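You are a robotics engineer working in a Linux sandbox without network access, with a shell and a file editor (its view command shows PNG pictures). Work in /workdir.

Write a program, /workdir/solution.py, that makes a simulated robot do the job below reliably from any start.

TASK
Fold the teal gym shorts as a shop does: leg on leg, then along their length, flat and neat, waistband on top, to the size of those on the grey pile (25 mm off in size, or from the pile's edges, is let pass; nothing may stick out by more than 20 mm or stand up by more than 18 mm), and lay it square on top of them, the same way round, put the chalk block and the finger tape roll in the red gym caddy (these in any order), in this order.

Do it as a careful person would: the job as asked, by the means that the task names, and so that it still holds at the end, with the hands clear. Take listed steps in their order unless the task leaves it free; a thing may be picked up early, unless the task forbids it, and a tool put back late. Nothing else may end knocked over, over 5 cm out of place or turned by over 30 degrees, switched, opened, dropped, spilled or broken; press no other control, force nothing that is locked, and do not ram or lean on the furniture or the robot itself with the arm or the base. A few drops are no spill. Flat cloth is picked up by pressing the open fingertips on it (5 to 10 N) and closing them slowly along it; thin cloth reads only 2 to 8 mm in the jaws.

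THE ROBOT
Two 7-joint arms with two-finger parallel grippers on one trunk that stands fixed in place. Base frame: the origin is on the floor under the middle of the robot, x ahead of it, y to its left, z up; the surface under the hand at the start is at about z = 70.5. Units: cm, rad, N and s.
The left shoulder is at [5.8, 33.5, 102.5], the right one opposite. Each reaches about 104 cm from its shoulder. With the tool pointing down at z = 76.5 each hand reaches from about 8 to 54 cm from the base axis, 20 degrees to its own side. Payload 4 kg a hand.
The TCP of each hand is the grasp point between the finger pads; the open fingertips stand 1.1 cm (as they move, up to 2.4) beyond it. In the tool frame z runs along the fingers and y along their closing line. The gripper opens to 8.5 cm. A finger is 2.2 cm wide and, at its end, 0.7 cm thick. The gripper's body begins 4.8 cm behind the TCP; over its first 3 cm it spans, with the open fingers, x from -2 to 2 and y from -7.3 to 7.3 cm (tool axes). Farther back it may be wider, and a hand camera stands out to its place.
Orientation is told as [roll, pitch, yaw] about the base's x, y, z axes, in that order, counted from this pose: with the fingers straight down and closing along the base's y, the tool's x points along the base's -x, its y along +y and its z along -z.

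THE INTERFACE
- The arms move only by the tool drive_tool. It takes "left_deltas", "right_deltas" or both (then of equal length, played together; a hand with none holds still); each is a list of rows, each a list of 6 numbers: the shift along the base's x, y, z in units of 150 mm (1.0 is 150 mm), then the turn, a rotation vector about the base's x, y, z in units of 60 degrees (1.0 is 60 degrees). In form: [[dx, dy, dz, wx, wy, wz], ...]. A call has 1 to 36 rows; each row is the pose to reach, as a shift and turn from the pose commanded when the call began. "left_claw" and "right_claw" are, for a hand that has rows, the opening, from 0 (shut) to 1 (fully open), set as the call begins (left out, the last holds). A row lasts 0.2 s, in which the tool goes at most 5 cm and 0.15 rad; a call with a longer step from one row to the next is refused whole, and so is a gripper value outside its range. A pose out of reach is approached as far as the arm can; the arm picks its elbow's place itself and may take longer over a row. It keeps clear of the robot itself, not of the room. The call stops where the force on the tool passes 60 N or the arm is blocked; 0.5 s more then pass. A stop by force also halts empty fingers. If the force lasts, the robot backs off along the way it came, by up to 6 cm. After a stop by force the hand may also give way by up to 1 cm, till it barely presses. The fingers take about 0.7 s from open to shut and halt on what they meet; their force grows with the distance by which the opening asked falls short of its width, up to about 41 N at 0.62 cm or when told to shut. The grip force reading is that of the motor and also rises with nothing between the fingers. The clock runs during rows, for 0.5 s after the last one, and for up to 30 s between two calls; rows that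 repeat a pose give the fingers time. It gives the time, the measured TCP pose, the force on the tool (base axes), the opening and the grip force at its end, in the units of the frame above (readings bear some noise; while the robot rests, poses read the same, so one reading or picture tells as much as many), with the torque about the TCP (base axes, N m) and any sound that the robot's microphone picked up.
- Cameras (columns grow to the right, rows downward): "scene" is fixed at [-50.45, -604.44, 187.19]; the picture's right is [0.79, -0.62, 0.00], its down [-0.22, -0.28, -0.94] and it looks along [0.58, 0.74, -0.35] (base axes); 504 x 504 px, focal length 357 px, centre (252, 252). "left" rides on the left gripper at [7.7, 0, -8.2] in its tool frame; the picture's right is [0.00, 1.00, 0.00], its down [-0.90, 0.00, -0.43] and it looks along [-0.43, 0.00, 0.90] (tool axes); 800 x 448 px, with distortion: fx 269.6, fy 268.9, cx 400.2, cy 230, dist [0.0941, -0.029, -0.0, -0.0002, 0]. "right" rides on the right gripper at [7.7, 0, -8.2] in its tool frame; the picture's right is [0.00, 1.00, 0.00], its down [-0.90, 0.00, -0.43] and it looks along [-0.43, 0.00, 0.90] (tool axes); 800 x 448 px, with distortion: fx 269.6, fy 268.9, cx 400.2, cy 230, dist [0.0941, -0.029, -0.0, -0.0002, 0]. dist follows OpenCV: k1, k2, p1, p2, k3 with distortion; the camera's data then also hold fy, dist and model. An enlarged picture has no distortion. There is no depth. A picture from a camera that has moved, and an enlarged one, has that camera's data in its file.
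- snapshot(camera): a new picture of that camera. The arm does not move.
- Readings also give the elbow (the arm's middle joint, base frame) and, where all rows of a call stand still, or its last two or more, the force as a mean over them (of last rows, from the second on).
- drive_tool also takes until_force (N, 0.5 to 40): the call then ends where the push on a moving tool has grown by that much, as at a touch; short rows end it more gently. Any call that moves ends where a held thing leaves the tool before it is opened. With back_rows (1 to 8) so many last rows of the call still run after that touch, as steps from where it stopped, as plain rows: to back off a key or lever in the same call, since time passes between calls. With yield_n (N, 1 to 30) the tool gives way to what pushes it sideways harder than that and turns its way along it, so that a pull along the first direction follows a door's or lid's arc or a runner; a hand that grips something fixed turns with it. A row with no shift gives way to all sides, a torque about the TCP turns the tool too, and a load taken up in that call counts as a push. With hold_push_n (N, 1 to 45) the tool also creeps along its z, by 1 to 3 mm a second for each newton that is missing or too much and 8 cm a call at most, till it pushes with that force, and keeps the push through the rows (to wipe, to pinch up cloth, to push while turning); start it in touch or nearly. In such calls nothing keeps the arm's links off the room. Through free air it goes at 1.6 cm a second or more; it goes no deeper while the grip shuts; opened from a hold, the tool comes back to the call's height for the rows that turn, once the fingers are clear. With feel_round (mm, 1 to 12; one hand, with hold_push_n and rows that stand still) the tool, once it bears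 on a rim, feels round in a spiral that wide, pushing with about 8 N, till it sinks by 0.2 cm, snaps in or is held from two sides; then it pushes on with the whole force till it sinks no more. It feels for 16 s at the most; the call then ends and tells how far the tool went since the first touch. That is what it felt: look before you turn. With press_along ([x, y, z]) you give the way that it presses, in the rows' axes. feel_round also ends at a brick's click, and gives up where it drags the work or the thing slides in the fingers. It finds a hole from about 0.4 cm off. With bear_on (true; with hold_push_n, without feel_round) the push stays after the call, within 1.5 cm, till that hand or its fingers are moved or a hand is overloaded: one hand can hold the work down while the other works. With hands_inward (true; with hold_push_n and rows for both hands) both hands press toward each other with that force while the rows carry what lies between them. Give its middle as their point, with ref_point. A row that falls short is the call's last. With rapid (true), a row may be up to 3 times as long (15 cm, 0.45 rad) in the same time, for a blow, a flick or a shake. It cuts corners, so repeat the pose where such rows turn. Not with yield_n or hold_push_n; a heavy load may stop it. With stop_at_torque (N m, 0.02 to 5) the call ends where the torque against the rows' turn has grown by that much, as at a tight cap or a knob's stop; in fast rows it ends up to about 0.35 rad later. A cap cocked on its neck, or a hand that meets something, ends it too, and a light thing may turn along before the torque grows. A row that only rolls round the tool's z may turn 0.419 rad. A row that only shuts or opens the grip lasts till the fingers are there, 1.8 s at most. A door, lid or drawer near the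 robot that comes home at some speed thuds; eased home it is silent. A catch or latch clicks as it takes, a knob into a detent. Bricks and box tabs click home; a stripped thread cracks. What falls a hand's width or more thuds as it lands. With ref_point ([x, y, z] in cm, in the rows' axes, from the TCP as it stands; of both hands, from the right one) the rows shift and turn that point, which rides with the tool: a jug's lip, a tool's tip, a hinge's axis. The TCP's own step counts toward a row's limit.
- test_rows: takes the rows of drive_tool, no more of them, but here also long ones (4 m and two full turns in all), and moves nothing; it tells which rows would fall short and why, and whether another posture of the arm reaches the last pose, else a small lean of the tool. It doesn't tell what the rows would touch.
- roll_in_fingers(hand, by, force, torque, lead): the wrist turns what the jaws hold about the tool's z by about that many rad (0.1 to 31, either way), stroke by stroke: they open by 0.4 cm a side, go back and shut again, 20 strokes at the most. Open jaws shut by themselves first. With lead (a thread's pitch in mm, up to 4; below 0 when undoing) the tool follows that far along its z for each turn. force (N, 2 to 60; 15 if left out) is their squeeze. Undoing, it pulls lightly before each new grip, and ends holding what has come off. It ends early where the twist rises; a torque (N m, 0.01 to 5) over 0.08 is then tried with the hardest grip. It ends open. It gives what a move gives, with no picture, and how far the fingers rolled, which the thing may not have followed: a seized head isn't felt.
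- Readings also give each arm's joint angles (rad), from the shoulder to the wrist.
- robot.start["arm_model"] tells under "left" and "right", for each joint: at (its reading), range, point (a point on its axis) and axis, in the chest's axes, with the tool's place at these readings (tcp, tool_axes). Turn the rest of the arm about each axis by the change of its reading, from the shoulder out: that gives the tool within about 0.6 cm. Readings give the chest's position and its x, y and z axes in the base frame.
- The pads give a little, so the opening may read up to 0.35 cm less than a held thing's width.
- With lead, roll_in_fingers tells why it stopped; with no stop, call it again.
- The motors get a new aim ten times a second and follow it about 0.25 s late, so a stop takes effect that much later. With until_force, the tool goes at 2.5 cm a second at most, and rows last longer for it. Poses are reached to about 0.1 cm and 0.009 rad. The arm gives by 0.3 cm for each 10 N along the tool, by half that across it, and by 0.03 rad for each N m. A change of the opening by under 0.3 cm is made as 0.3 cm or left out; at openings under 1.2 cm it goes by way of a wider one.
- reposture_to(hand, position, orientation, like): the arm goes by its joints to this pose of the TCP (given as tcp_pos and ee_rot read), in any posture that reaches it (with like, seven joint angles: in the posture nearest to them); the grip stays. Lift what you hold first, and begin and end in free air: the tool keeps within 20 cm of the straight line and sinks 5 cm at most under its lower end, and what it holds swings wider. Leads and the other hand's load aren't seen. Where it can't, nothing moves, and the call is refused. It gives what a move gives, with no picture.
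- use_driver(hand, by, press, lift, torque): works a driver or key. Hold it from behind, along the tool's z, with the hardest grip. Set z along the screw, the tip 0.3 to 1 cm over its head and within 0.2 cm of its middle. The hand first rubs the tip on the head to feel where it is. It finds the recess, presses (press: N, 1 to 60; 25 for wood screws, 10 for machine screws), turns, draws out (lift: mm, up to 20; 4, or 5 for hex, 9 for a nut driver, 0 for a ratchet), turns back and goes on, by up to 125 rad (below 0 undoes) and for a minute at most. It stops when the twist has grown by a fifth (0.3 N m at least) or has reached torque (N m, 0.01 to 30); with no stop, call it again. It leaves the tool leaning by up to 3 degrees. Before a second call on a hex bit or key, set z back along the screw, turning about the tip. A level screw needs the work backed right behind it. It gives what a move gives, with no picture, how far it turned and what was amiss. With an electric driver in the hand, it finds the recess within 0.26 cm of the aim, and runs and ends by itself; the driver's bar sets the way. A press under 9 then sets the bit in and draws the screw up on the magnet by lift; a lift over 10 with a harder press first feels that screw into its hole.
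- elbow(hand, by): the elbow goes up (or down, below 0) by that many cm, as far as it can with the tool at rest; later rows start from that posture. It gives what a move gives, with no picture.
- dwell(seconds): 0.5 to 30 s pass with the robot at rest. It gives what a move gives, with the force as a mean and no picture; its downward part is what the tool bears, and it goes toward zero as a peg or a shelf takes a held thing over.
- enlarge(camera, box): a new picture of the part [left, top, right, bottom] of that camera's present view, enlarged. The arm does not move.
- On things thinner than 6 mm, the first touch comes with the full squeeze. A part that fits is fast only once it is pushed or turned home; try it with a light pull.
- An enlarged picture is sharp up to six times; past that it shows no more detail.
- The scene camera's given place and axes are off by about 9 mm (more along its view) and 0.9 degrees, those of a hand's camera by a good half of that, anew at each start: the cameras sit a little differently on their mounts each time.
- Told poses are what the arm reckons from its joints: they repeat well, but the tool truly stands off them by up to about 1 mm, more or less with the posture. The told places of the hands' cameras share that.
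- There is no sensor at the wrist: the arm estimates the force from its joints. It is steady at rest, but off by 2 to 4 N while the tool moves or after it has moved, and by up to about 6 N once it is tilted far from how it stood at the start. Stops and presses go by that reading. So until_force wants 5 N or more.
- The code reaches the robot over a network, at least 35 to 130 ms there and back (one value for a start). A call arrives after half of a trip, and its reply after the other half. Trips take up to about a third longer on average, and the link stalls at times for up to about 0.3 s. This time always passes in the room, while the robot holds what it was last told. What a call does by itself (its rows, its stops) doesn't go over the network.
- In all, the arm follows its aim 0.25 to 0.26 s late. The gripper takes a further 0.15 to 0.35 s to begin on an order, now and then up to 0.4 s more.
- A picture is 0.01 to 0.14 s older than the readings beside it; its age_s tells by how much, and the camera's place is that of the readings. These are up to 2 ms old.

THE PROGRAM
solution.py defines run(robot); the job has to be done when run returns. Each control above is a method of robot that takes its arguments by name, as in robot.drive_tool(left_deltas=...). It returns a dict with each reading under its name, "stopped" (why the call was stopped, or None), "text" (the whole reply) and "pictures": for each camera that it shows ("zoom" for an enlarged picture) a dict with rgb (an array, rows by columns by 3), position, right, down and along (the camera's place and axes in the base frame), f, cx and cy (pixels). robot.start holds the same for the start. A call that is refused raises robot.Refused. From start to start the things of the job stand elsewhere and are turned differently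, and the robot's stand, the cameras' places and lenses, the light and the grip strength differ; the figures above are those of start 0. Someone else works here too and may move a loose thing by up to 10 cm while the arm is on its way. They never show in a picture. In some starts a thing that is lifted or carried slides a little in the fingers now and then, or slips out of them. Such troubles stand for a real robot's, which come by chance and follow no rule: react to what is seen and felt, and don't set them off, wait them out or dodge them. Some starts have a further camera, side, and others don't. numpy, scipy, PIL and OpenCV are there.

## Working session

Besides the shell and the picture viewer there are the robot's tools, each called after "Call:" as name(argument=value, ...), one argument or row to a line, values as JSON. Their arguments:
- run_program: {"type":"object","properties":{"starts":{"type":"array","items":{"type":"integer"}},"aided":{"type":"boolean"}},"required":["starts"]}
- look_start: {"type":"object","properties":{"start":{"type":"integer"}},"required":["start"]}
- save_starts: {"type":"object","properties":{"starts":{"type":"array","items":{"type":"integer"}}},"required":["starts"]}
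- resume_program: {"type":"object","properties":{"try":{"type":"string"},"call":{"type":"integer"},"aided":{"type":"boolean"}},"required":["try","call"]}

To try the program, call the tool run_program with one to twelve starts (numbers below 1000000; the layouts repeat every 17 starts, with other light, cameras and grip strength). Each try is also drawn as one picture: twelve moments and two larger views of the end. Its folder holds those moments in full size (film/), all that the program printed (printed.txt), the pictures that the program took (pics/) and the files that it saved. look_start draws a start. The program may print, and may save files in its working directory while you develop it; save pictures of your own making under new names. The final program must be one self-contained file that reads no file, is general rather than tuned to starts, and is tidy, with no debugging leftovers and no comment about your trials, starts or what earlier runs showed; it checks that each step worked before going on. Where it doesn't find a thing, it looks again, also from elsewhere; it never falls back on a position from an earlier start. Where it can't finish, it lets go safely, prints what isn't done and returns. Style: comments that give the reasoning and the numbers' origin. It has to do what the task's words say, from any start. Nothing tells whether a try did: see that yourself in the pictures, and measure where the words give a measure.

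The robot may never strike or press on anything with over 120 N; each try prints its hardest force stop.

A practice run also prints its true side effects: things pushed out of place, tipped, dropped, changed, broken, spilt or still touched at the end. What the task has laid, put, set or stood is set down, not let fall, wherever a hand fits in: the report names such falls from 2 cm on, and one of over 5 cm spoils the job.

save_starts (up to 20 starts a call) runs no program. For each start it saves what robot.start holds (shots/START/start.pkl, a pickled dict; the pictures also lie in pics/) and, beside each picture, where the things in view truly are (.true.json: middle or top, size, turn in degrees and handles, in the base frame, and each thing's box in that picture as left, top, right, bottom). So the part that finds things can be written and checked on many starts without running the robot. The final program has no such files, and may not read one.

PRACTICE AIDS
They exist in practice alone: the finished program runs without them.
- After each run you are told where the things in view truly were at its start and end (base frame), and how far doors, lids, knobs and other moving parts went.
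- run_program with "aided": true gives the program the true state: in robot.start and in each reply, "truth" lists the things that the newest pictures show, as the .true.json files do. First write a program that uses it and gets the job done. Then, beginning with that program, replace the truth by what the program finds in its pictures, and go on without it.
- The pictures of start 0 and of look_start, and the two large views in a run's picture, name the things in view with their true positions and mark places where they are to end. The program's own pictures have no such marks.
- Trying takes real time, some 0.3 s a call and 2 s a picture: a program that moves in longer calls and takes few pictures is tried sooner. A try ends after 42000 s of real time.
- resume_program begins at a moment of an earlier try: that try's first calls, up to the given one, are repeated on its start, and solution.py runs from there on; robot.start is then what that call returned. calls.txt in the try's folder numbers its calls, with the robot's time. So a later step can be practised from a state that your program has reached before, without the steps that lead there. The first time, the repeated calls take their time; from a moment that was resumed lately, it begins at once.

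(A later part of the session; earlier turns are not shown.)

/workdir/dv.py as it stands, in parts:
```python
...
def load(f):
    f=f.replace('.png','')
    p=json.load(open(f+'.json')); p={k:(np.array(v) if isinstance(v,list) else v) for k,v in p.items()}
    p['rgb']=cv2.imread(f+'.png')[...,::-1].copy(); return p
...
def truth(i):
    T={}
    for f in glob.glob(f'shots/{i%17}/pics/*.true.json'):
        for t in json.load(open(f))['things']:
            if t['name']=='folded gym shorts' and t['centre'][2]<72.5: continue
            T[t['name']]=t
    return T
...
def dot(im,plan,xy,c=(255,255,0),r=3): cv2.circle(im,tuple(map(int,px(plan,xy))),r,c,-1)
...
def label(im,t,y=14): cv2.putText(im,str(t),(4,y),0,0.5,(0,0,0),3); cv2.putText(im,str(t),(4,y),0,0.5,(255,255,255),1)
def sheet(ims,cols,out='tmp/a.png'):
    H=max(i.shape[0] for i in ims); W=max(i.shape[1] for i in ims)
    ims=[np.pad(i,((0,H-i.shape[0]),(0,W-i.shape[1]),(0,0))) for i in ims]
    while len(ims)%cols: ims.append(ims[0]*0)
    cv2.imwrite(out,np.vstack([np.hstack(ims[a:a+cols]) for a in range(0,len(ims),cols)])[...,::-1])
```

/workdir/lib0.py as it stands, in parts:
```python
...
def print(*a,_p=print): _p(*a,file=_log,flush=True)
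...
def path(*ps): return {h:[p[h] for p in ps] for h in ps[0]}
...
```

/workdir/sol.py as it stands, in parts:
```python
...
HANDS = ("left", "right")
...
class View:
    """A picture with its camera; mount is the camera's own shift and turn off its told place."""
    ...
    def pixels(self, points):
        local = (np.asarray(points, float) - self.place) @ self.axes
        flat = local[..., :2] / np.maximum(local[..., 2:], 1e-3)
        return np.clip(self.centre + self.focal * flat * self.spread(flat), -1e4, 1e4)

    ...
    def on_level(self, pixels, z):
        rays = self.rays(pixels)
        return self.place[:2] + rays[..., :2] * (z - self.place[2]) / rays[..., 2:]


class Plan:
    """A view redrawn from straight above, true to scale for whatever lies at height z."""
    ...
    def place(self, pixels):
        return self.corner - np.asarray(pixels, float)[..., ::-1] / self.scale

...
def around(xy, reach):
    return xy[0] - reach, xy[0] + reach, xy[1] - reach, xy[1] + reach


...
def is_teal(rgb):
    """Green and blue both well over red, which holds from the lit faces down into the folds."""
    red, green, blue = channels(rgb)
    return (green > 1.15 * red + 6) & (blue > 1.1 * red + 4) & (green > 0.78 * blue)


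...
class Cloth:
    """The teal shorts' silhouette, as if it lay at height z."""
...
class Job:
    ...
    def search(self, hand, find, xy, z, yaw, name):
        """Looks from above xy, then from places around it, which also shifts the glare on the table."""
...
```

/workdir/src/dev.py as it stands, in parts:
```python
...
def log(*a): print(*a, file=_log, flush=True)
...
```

```bash
cd /workdir && grep -E "leg_on_leg|draw_taut" runs/011_start3/log.txt | cut -c1-330 | tail -8;  grep -E "leg_on_leg" runs/011_start4/log.txt | cut -c1-330 | tail -5; grep -E "fold_onto" runs/011_start1/log.txt | cut -c1-300; ls runs/011_start1/pics | grep png | tr '\n' ' '
```

```text
46 drive pinch:614<leg_on_leg:718 t=79 L[42.1 -1.9 73.1] w0.43 g11 F[2 1 7] q[ 0.5 0.9 -0.5 1.6 0.6 0.7 -1.3] R[72.6 -0.4 73.4] w0.55 g34 F[-2 -2 8] q[0.5 1.2 0.1 0.8 0.1 0.9 2.6]
47 drive leg_on_leg:726<dev_main:942 t=82 L[ 41.7 -11.6 102.5] w0.43 g10 F[ 1 -1 -2] q[ 0.6 0.7 -0.6 1. 0.4 1.5 -1.1] R[ 72.2 -13.6 101.9] w0.52 g32 F[ 0 0 -2] q[ 0.3 0.8 -0. 0.8 0. 1.3 2.9] !! left hand out of reach, approached as far as the arm can: row 11 (row 11: the arm would meet the other arm; short by 1.7 cm and 0.0 rad)
48 drive draw_taut:627<leg_on_leg:727 t=84 L[ 41. -11.4 102.5] w0.43 g11 F[ 3 -1 -2] q[ 0.6 0.7 -0.6 1. 0.4 1.5 -1.1] R[ 73.1 -13.7 101.8] w0.52 g32 F[-2 0 -1] q[ 0.3 0.8 -0. 0.8 0. 1.3 2.9] STOP stopped in row 4 (right hand): the force on the tool changed by as muc
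  >> draw_taut (np.float64(32.726947721451964), True)
49 drive leg_on_leg:728<dev_main:942 t=84 L[ 41. -12.6 101.6] w0.43 g11 F[ 2 0 -2] q[ 0.6 0.7 -0.6 1. 0.4 1.5 -1.2] R[ 73. -14.8 100.7] w0.52 g31 F[-1 0 1] q[ 0.2 0.8 -0. 0.8 0. 1.3 2.9] !! left hand out of reach, approached as far as the arm can: row 1 (row 1: the arm would meet the other arm; short by 0.8 cm and 0.0 rad)
== leg_on_leg [[29.9,-12.6,75.2],[32.0,-9.2,75.4],[76.6,-13.7,84.5],[75.1,-16.4,84.2]] [77.2,-14.0,98.6] 0.14 101.7 [[32.9,-6.5,83.4],[30.9,-15.8,95.4],[77.1,-15.8,99.7],[76.6,-11.7,86.5]]
    job.leg_on_leg(s)
  File "solution.py", line 728, in leg_on_leg
52 drive pinch:614<leg_on_leg:718 t=70 L[ 43.7 -10.9 73.2] w0.37 g32 F[ 2 -1 8] q[ 0.6 1.1 -0.6 1.3 0.6 0.9 -1.2] R[74.6 -8. 73.4] w0.59 g19 F[0 1 7] q[ 0.4 1.2 -0.1 0.8 0.2 1. 2.6]
53 drive leg_on_leg:726<dev_main:942 t=72 L[ 43.5 -11.3 86.3] w0.37 g32 F[1 2 0] q[ 0.6 0.9 -0.6 1.2 0.5 1.2 -1.2] R[ 74.2 -10. 88.7] w0.59 g18 F[0 2 3] q[ 0.3 1. -0.1 0.8 0.2 1.1 2.7] !! left hand out of reach, approached as far as the arm can: row 5 (row 5: the arm would meet the other arm; short by 2.2 cm and 0.0 rad)
== leg_on_leg [[32.2,-26.6,71.3],[39.3,0.7,70.6],[79.4,-9.4,72.4],[78.2,-15.7,74.4]] [78.8,-9.0,85.8] 0.46 88.7 [[80.7,-6.0,72.6],[38.5,4.1,71.5],[32.6,-28.0,71.2],[78.7,-17.4,72.5]]
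    job.leg_on_leg(s)
  File "solution.py", line 726, in leg_on_leg
57 drive search:563<fold_onto_pile:735 t=103 L[ 44. 34.8 110. ] w8.51 g0 F[-1 -1 0] q[ 0.6 0.2 0.8 1.5 -0.1 1.5 -1.4]
58 snaps-l search:564<fold_onto_pile:735
59 drive fold_onto_pile:740<dev_main:944 t=106 L[53.8 1. 91.9] w8.51 g0 F[ 2 -2 1] q[ 0.9 0.8 0.6 1.2 -0.4 1.3 -1.9] R[ 53.4 -19.2 92. ] w8.51 g0 F[ 1 -1 0] q[ 0. 0.6 -0.4 1.5 0.2 1.1 1.1]
60 drive pinch:610<fold_onto_pile:742 t=108 L[53.9 -3.7 79.7] w8.51 g0 F[2 0 0] q[ 0.8 0.9 0.4 1.4 -0.7 0.9 -1.7] R[ 53.2 -14.4 79.7] w8.51 g0 F[ 1 2 -1] q[-0. 0.8 -0.5 1.7 0.2 0.7 1.2]
61 drive pinch:611<fold_onto_pile:742 t=108 L[53.9 -3.8 72.7] w8.51 g0 F[ 2 -1 2] q[ 0.7 1. 0.3 1.4 -0.7 0.8 -1.7] R[ 53.3 -14.6 72.6] w8.51 g1 F[ 0 1 -1] q[-0. 0.9 -0.4 1.7 0.2 0.5 1.2]
62 drive pinch:613<fold_onto_pile:742 t=110 L[53.9 -3.8 72.5] w8.55 g1 F[2 0 7] q[ 0.7 1. 0.3 1.4 -0.7 0.7 -1.6] R[ 53.4 -14.5 72. ] w8.55 g0 F[-1 -1 7] q[-0. 0.9 -0.4 1.7 0.2 0.5 1.2]
63 drive pinch:614<fold_onto_pile:742 t=113 L[53.9 -4. 73.9] w1.04 g42 F[3 0 9] q[ 0.7 1. 0.4 1.4 -0.7 0.8 -1.7] R[ 53.6 -14.5 73.4] w0.81 g44 F[ 0 -1 9] q[-0. 0.9 -0.4 1.7 0.2 0.5 1.2]
64 drive fold_onto_pile:759<dev_main:944 t=119 L[ 50.9 46.8 103.8] w0.96 g39 F[ 0 -10 2] q[ 0.2 0.3 0.7 1.7 -0.3 1.1 -1. ] R[ 49.2 35.5 103. ] w0.78 g42 F[ 0 6 -6] q[ 0.9 0.9 -0.3 0.8 0.4 0.8 0.4]
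65 drive fold_onto_pile:761<dev_main:944 t=123 L[28.1 48. 78.2] w0.96 g39 F[ 5 -6 7] q[-0.5 0.7 0.5 2.2 -0.8 0.9 0.1] R[27.1 36. 78.6] w0.78 g41 F[ 2 6 -2] q[ 1.1 1. -0.3 1.3 0.3 0.5 0.2]
66 drive fold_onto_pile:762<dev_main:944 t=125 L[28. 47.9 78.4] w3.48 g0 F[ 1 -3 0] q[-0.5 0.7 0.5 2.2 -0.8 0.9 0.1] R[27.2 36.1 78.7] w3.51 g0 F[-2 0 -2] q[ 1.1 1. -0.3 1.2 0.3 0.5 0.1]
== fold_onto_pile [[37.0,29.3,75.5],[46.1,38.3,74.3],[39.9,35.5,77.9],[54.4,40.6,73.7]] [46.6,47.1,74.9] 0.23 81.4 [[46.8,53.2,74.8],[26.9,49.6,76.4],[27.0,30.6,75.8],[55.3,38.6,75.4]]
000_left.png 000_right.png 000_scene.png 000_side.png 003_left.png 004_right.png 006_left.png 007_right.png 010_left.png 011_right.png 012_left.png 013_left.png 014_right.png 016_right.png 019_right.png 028_right.png 030_right.png 043_right.png 044_right.png 045_zoom.png 047_right.png 048_zoom.png 065_right.png 066_right.png 067_zoom.png 069_right.png 070_zoom.png 073_left.png 087_left.png 088_left.png 089_zoom.png 091_left.png 092_zoom.png 094_left.png 095_zoom.png 098_right.png 
```

```bash
cd /workdir && cat >> dv.py <<'E'
def pics(run,s,kind=''):
    return sorted(f for f in glob.glob(f'runs/{run}_start{s}/pics/*{kind}.png') if '/000_' not in f)
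def mounts(run,s):
    M=[np.array(l.split()[2:],float) for l in open(f'runs/{run}_start{s}/log.txt') if '>> mount' in l]
    return dict(zip(HANDS,M))
def shots(run,s):
    """[(who, hand, View)] in order"""
    L=[l.split() for l in open(f'runs/{run}_start{s}/log.txt') if re.match(r'\d+ (snaps|enlar)-',l)]
    M=mounts(run,s); F=pics(run,s); assert len(L)==len(F),(len(L),len(F))
    return [(l[1][:5]+' '+l[2],{'l':'left','r':'right'}[l[1][-1]],f) for l,f in zip(L,F)],M
def views(run,s,pat):
    S,M=shots(run,s); return [View(load(f),M[h]) for w,h,f in S if re.search(pat,w)]
E
cat > tmp/c.py <<'E'
import sys; sys.path.insert(0,'.')
from dv import *
ims=[]
for s in range(12):
    v=views('011',s,'view_lane')[0]; P=Plan(v,72,(18,88,-52,28),5); im=P.rgb.copy(); label(im,s); ims.append(im)
sheet(ims,4)
E
python3 tmp/c.py
```

```text
(no output)
```

View /workdir/tmp/a.png

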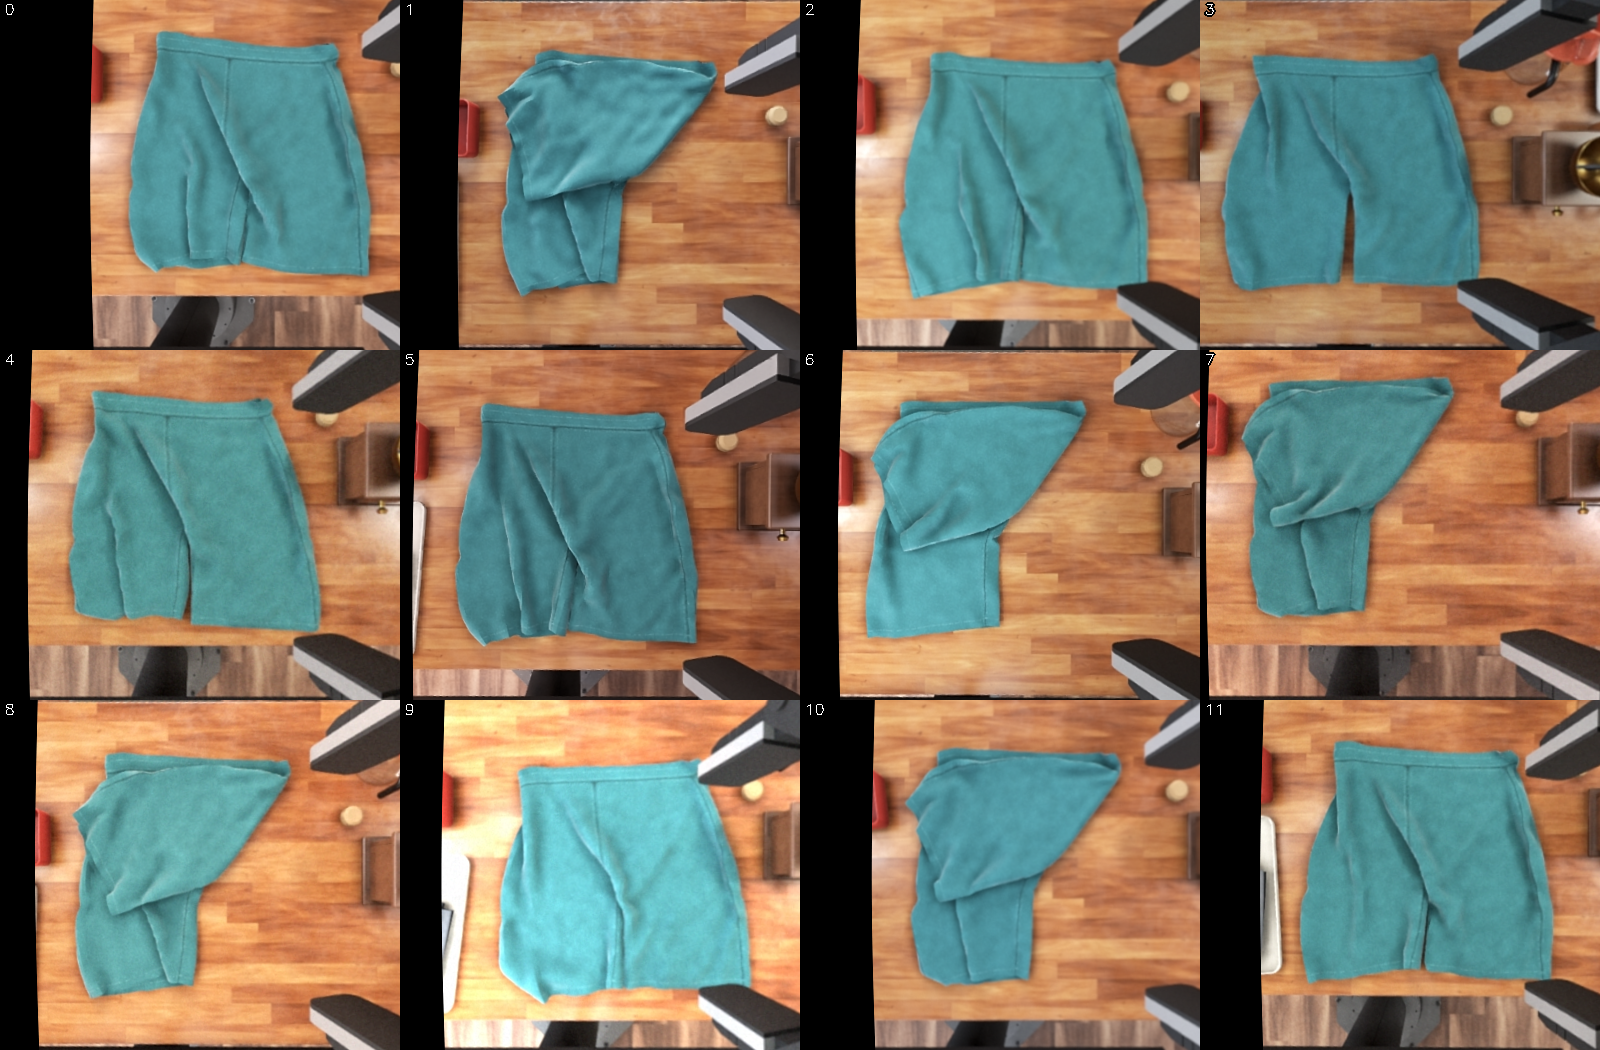

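```bash
cd /workdir && cat > tmp/c.py <<'E'
import sys; sys.path.insert(0,'.')
from dv import *
ims=[]
for s in range(12):
    v=views('011',s,'take_second')[-1]
    L=open(f'runs/011_start{s}/log.txt').read()
    c=np.array(re.findall(r'hanging_corner \(array\(\[(.*?)\]',L)[-1].split(','),float)
    H=v.place[:2]-[0,7.7]
    P=Plan(v,c[2],(H[0]-16,H[0]+16,H[1]-8,H[1]+22),10); im=P.rgb.copy(); dot(im,P,c); dot(im,P,H,(0,0,255))
    w=re.findall(r'take_second_corner:\d+\S* t=\d+ L\[.*?\] w(\S+)',L); label(im,f'{s} {[x for x in w if float(x)<2]}'); ims.append(im)
    print(s,re.findall(r'== (?:lift_by_corner|take_second_corner) (\S+)',L))
sheet(ims,6)
ims=[]
for s in (0,2,9,11):
    v=views('011',s,'enlar.*measure')[2]; c=Cloth(v,72).centre; ims.append(Plan(v,72,(c[0]-26,c[0]+26,c[1]-22,c[1]+22),10).rgb)
for s in (0,2,9,11):
    v=views('011',s,'enlar.*dev_main')[0]; c=truth(s)['folded gym shorts']['centre']; ims.append(Plan(v,76,around(c,20),11).rgb)
for s in (0,2,9,11): ims.append(load(pics('011',s)[-1])['rgb'][20:300,180:620])
sheet(ims,4,'tmp/b.png')
E
python3 tmp/c.py
```

```text
0 ['[[36.5,-17.3,74.2],[51.6,-16.3,70.9],[50.4,-16.6,85.3],[42.6,-18.0,117.3]]', '[[35.0,-17.0,74.4],[51.7,-16.3,70.9],[48.5,-14.0,85.4],[42.6,-18.0,117.3]]']
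1 ['[[36.0,-13.6,73.9],[45.2,-9.4,71.0],[47.4,-11.0,84.6],[42.2,-13.2,117.3]]', '[[38.4,-12.8,73.4],[45.2,-9.4,71.0],[46.0,-9.6,84.6],[42.2,-13.2,117.2]]']
2 ['[[34.7,-13.7,74.8],[48.8,-7.9,70.9],[48.4,-10.8,84.9],[42.1,-12.2,117.6]]', '[[34.7,-13.1,74.8],[48.8,-7.9,70.9],[47.5,-8.7,85.1],[42.1,-12.3,117.6]]']
3 ['[[34.6,-6.1,75.5],[42.4,-0.1,70.6],[40.8,3.8,84.9],[42.0,-1.0,117.5]]', '[[34.8,-5.6,75.3],[42.4,-0.1,70.6],[38.7,3.2,84.7],[42.0,-1.0,117.4]]']
4 ['[[38.2,-4.2,74.3],[53.5,-3.9,70.9],[49.6,-5.2,85.2],[42.5,-5.7,117.4]]', '[[39.3,-4.0,73.9],[53.5,-3.9,70.9],[48.6,-3.4,85.2],[42.5,-5.7,117.4]]']
5 ['[[38.3,-0.9,74.5],[52.1,-2.1,70.9],[50.3,-2.8,85.2],[42.8,-2.4,117.3]]', '[[37.7,-0.7,74.5],[52.1,-2.1,70.9],[49.2,-0.6,85.2],[42.7,-2.4,117.3]]']
6 ['[[35.5,-8.7,74.4],[44.8,-4.9,70.9],[47.0,-5.3,84.9],[42.0,-8.3,117.5]]', '[[38.0,-8.4,74.0],[44.8,-4.9,70.9],[45.5,-4.2,85.0],[42.0,-8.4,117.5]]']
7 ['[[37.9,-1.1,74.4],[52.2,-1.1,71.1],[49.9,-2.3,85.1],[42.5,-2.7,117.4]]', '[[39.8,-1.3,74.1],[52.2,-1.1,71.1],[47.9,0.3,85.0],[42.5,-2.7,117.4]]']
8 ['[[37.2,-7.1,74.1],[44.7,-4.1,70.9],[49.2,-6.7,85.1],[42.2,-8.2,117.4]]', '[[37.9,-6.8,73.9],[44.7,-4.1,70.9],[47.6,-4.4,85.2],[42.2,-8.0,117.4]]']
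9 ['[[35.8,-9.9,74.7],[49.6,-5.7,71.0],[48.6,-9.3,84.9],[42.3,-10.3,117.4]]', '[[34.7,-10.3,74.8],[49.6,-5.7,71.0],[45.0,-7.4,84.7],[42.3,-10.3,117.4]]']
10 ['[[37.5,-14.2,74.5],[48.1,-11.6,71.1],[48.7,-13.4,85.0],[42.1,-15.3,117.4]]', '[[38.9,-14.5,74.1],[48.1,-11.6,71.1],[46.9,-11.7,84.9],[42.1,-15.3,117.4]]']
11 ['[[37.1,-11.4,74.6],[50.8,-12.5,70.9],[50.7,-11.7,85.6],[42.4,-12.9,117.6]]', '[[36.4,-11.2,74.7],[50.9,-12.5,70.9],[49.4,-9.6,85.6],[42.4,-13.0,117.6]]']
```

View /workdir/tmp/a.png

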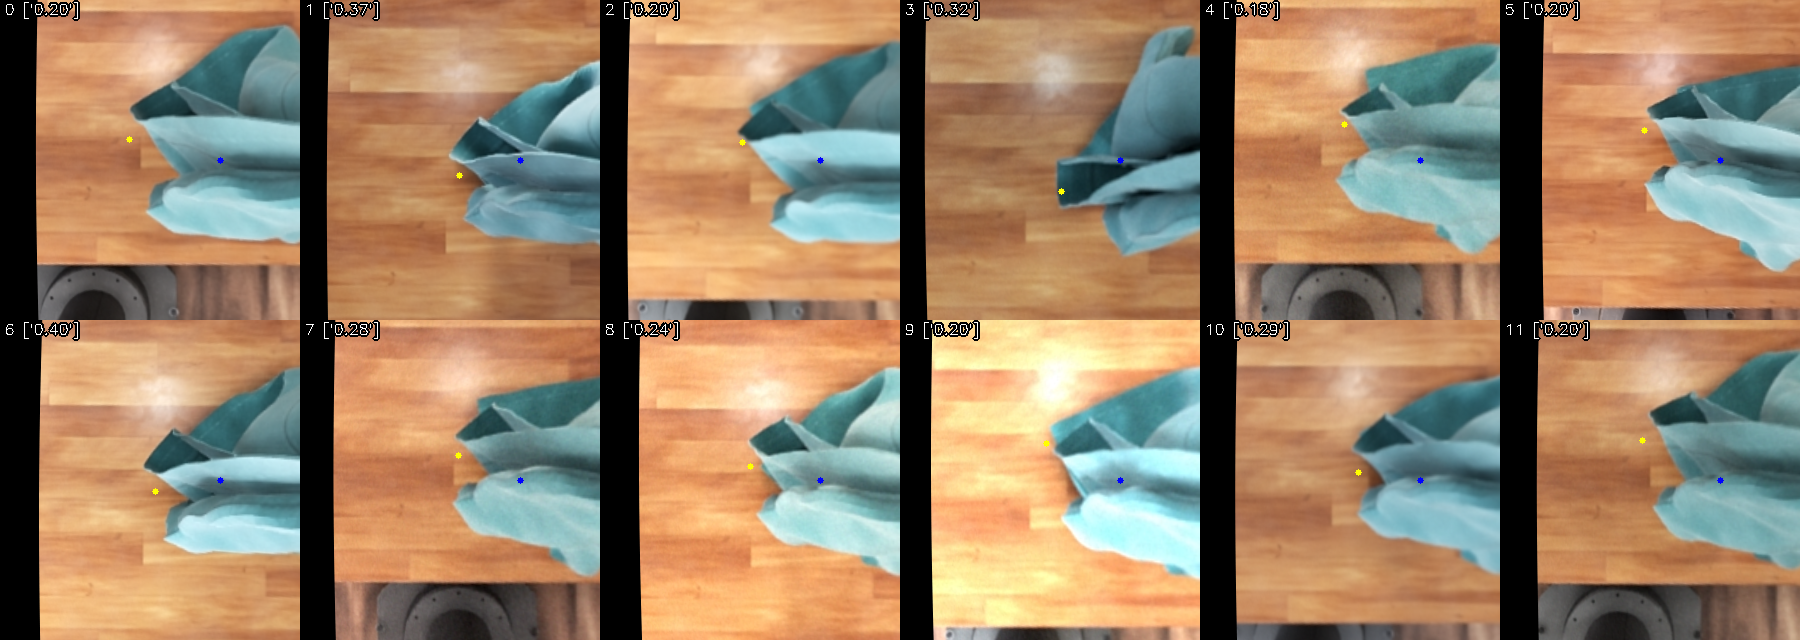

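View /workdir/tmp/b.png

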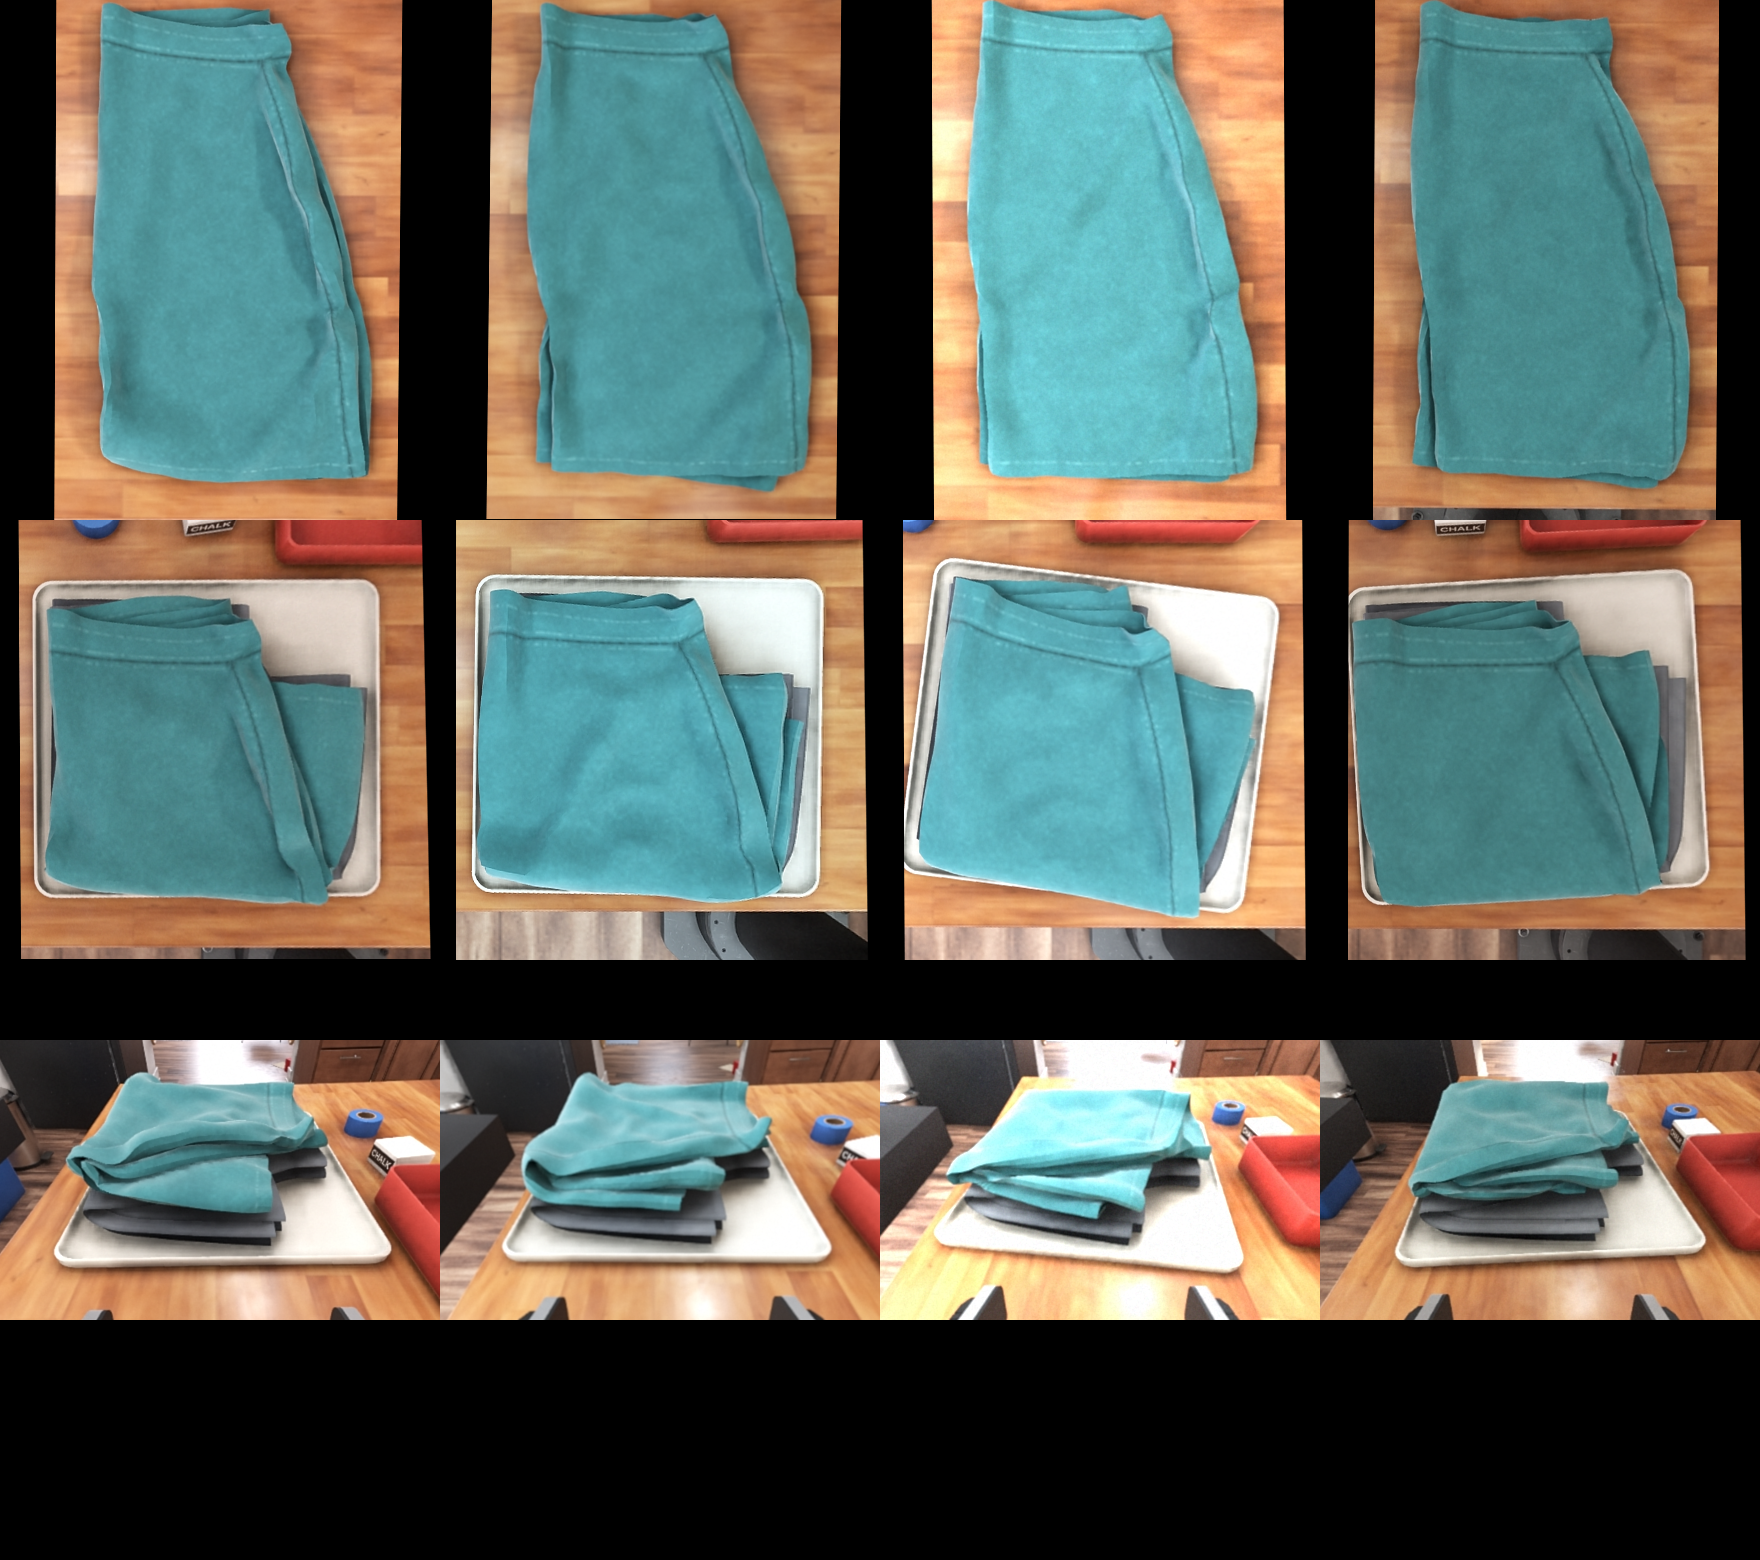

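```bash
cd /workdir && cat >> dv.py <<'E'
def heights(V,area,zs,scale=12,win=11):
    def hp(p):
        g=np.log(p.rgb.astype(np.float32).sum(-1)+30); return cv2.GaussianBlur(g,(0,0),1.0)-cv2.GaussianBlur(g,(0,0),4)
    B=lambda a:cv2.GaussianBlur(a,(0,0),win/2)
    C=[]
    for z in zs:
        G=[hp(Plan(v,z,area,scale)) for v in V]; G=[g/np.sqrt(cv2.GaussianBlur(g*g,(0,0),3)+1e-6) for g in G]
        C.append(sum(B(a*b) for a,b in itertools.combinations(G,2))/max(1,len(V)*(len(V)-1)/2))
    C=np.array(C); return zs[C.argmax(0)],C.max(0)
def hmap(V,area,lo,hi,scale=12,conf=0.25):
    zs=np.arange(lo,hi,0.1); Z,C=heights(V,area,zs,scale); P=Plan(V[0],(lo+hi)/2,area,scale); m=is_teal(P.rgb)
    Z=ndimage.median_filter(Z,9); im=cv2.applyColorMap(np.clip((Z-lo)/(hi-lo)*255,0,255).astype(np.uint8),cv2.COLORMAP_TURBO)[...,::-1].copy()
    ok=m&(C>conf); im[~ok]=P.rgb[~ok]//3
    bar=cv2.applyColorMap(np.linspace(0,255,im.shape[1]).astype(np.uint8)[None].repeat(14,0),cv2.COLORMAP_TURBO)[...,::-1].copy()
    for z in range(int(np.ceil(lo)),int(hi)+1): cv2.putText(bar,'|%d'%z,(int((z-lo)/(hi-lo)*im.shape[1])-2,11),0,0.4,(0,0,0),1)
    return np.vstack([im,bar]),Z,ndimage.binary_erosion(ok,iterations=2)
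E
cat > tmp/c.py <<'E'
import sys; sys.path.insert(0,'.')
from dv import *
ims=[]
for s in (0,2,9,11):
    V=views('011',s,'enlar.*dev_main'); c=truth(s)['folded gym shorts']['centre']
    im,Z,ok=hmap(V,around(c,18),73.5,79.5); label(im,f'{s} med {np.median(Z[ok]):.1f} p99 {np.percentile(Z[ok],99):.1f}'); ims.append(im)
    print(s,re.findall(r'== view_\w+ \S+ \S+ \S+ (\S+)',open(f'runs/011_start{s}/log.txt').read()))
for s in (0,2,9,11):
    V=views('011',s,'enlar.*measure')[2:4]; c=Cloth(V[0],72).centre
    im,Z,ok=hmap(V,(c[0]-25,c[0]+27,c[1]-18,c[1]+18),70,76); label(im,f'{s} med {np.median(Z[ok]):.1f} p99 {np.percentile(Z[ok],99):.1f}'); ims.append(im)
sheet(ims,4)
E
python3 tmp/c.py
```

```text
0 ['74.6', '74.9', '78.8']
2 ['74.3', '74.9', '78.8']
9 ['74.1', '74.2', '79.2']
11 ['74.5', '74.3', '78.5']
```

View /workdir/tmp/a.png

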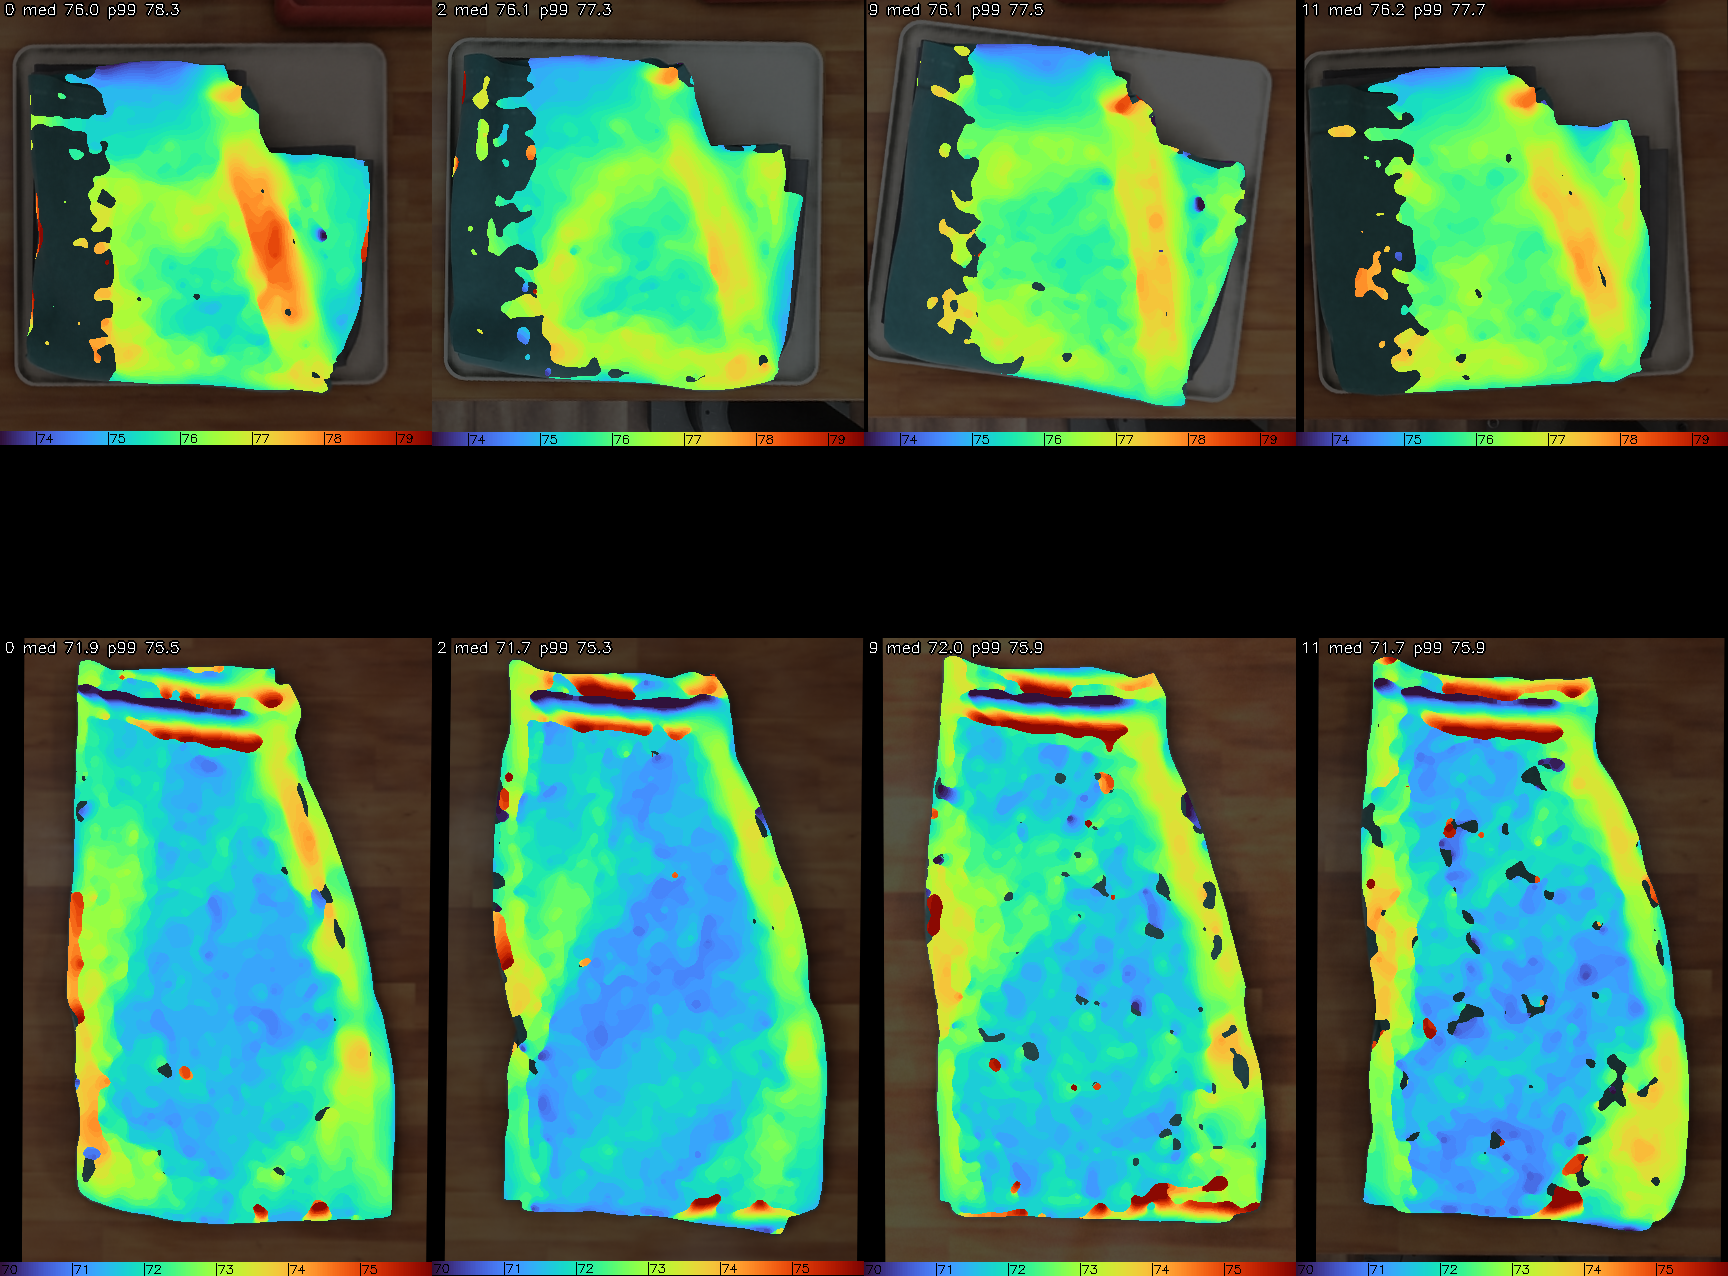

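```bash
cd /workdir && cat > tmp/c.py <<'E'
import sys; sys.path.insert(0,'.')
from dv import *
ims=[];im2=[]
for s in (3,9,11):
    V=views('011',s,'enlar.*measure')[0:2]; c=Cloth(V[0],72).centre
    A=(c[0]-24,c[0]+28,c[1]-27,c[1]+27)
    im,Z,ok=hmap(V,A,70,75,scale=11); label(im,f'{s} med {np.median(Z[ok]):.1f}'); ims.append(im)
    C=np.array(json.loads(re.findall(r'== view_lane (\S+)',open(f'runs/011_start{s}/log.txt').read())[0])); print(C.tolist())
    P=Plan(V[0],72,A,11); im=np.clip((P.rgb.astype(float)-60)*1.5,0,255).astype(np.uint8)
    for p in C: dot(im,P,V[0].on_level(V[0].pixels(p),72),(255,0,0))
    im2.append(im)
sheet(ims+im2,3)
E
python3 tmp/c.py
```

```text
[[30.8, -26.9, 70.9], [31.9, 18.7, 70.6], [77.1, 15.2, 70.7], [76.3, -16.0, 72.4]]
[[30.4, -40.9, 71.1], [33.7, 0.9, 70.6], [73.3, 1.5, 70.6], [75.7, -28.7, 72.3]]
[[32.1, -40.8, 71.5], [31.5, 5.8, 72.1], [78.6, -1.3, 70.6], [77.8, -31.2, 72.4]]
```

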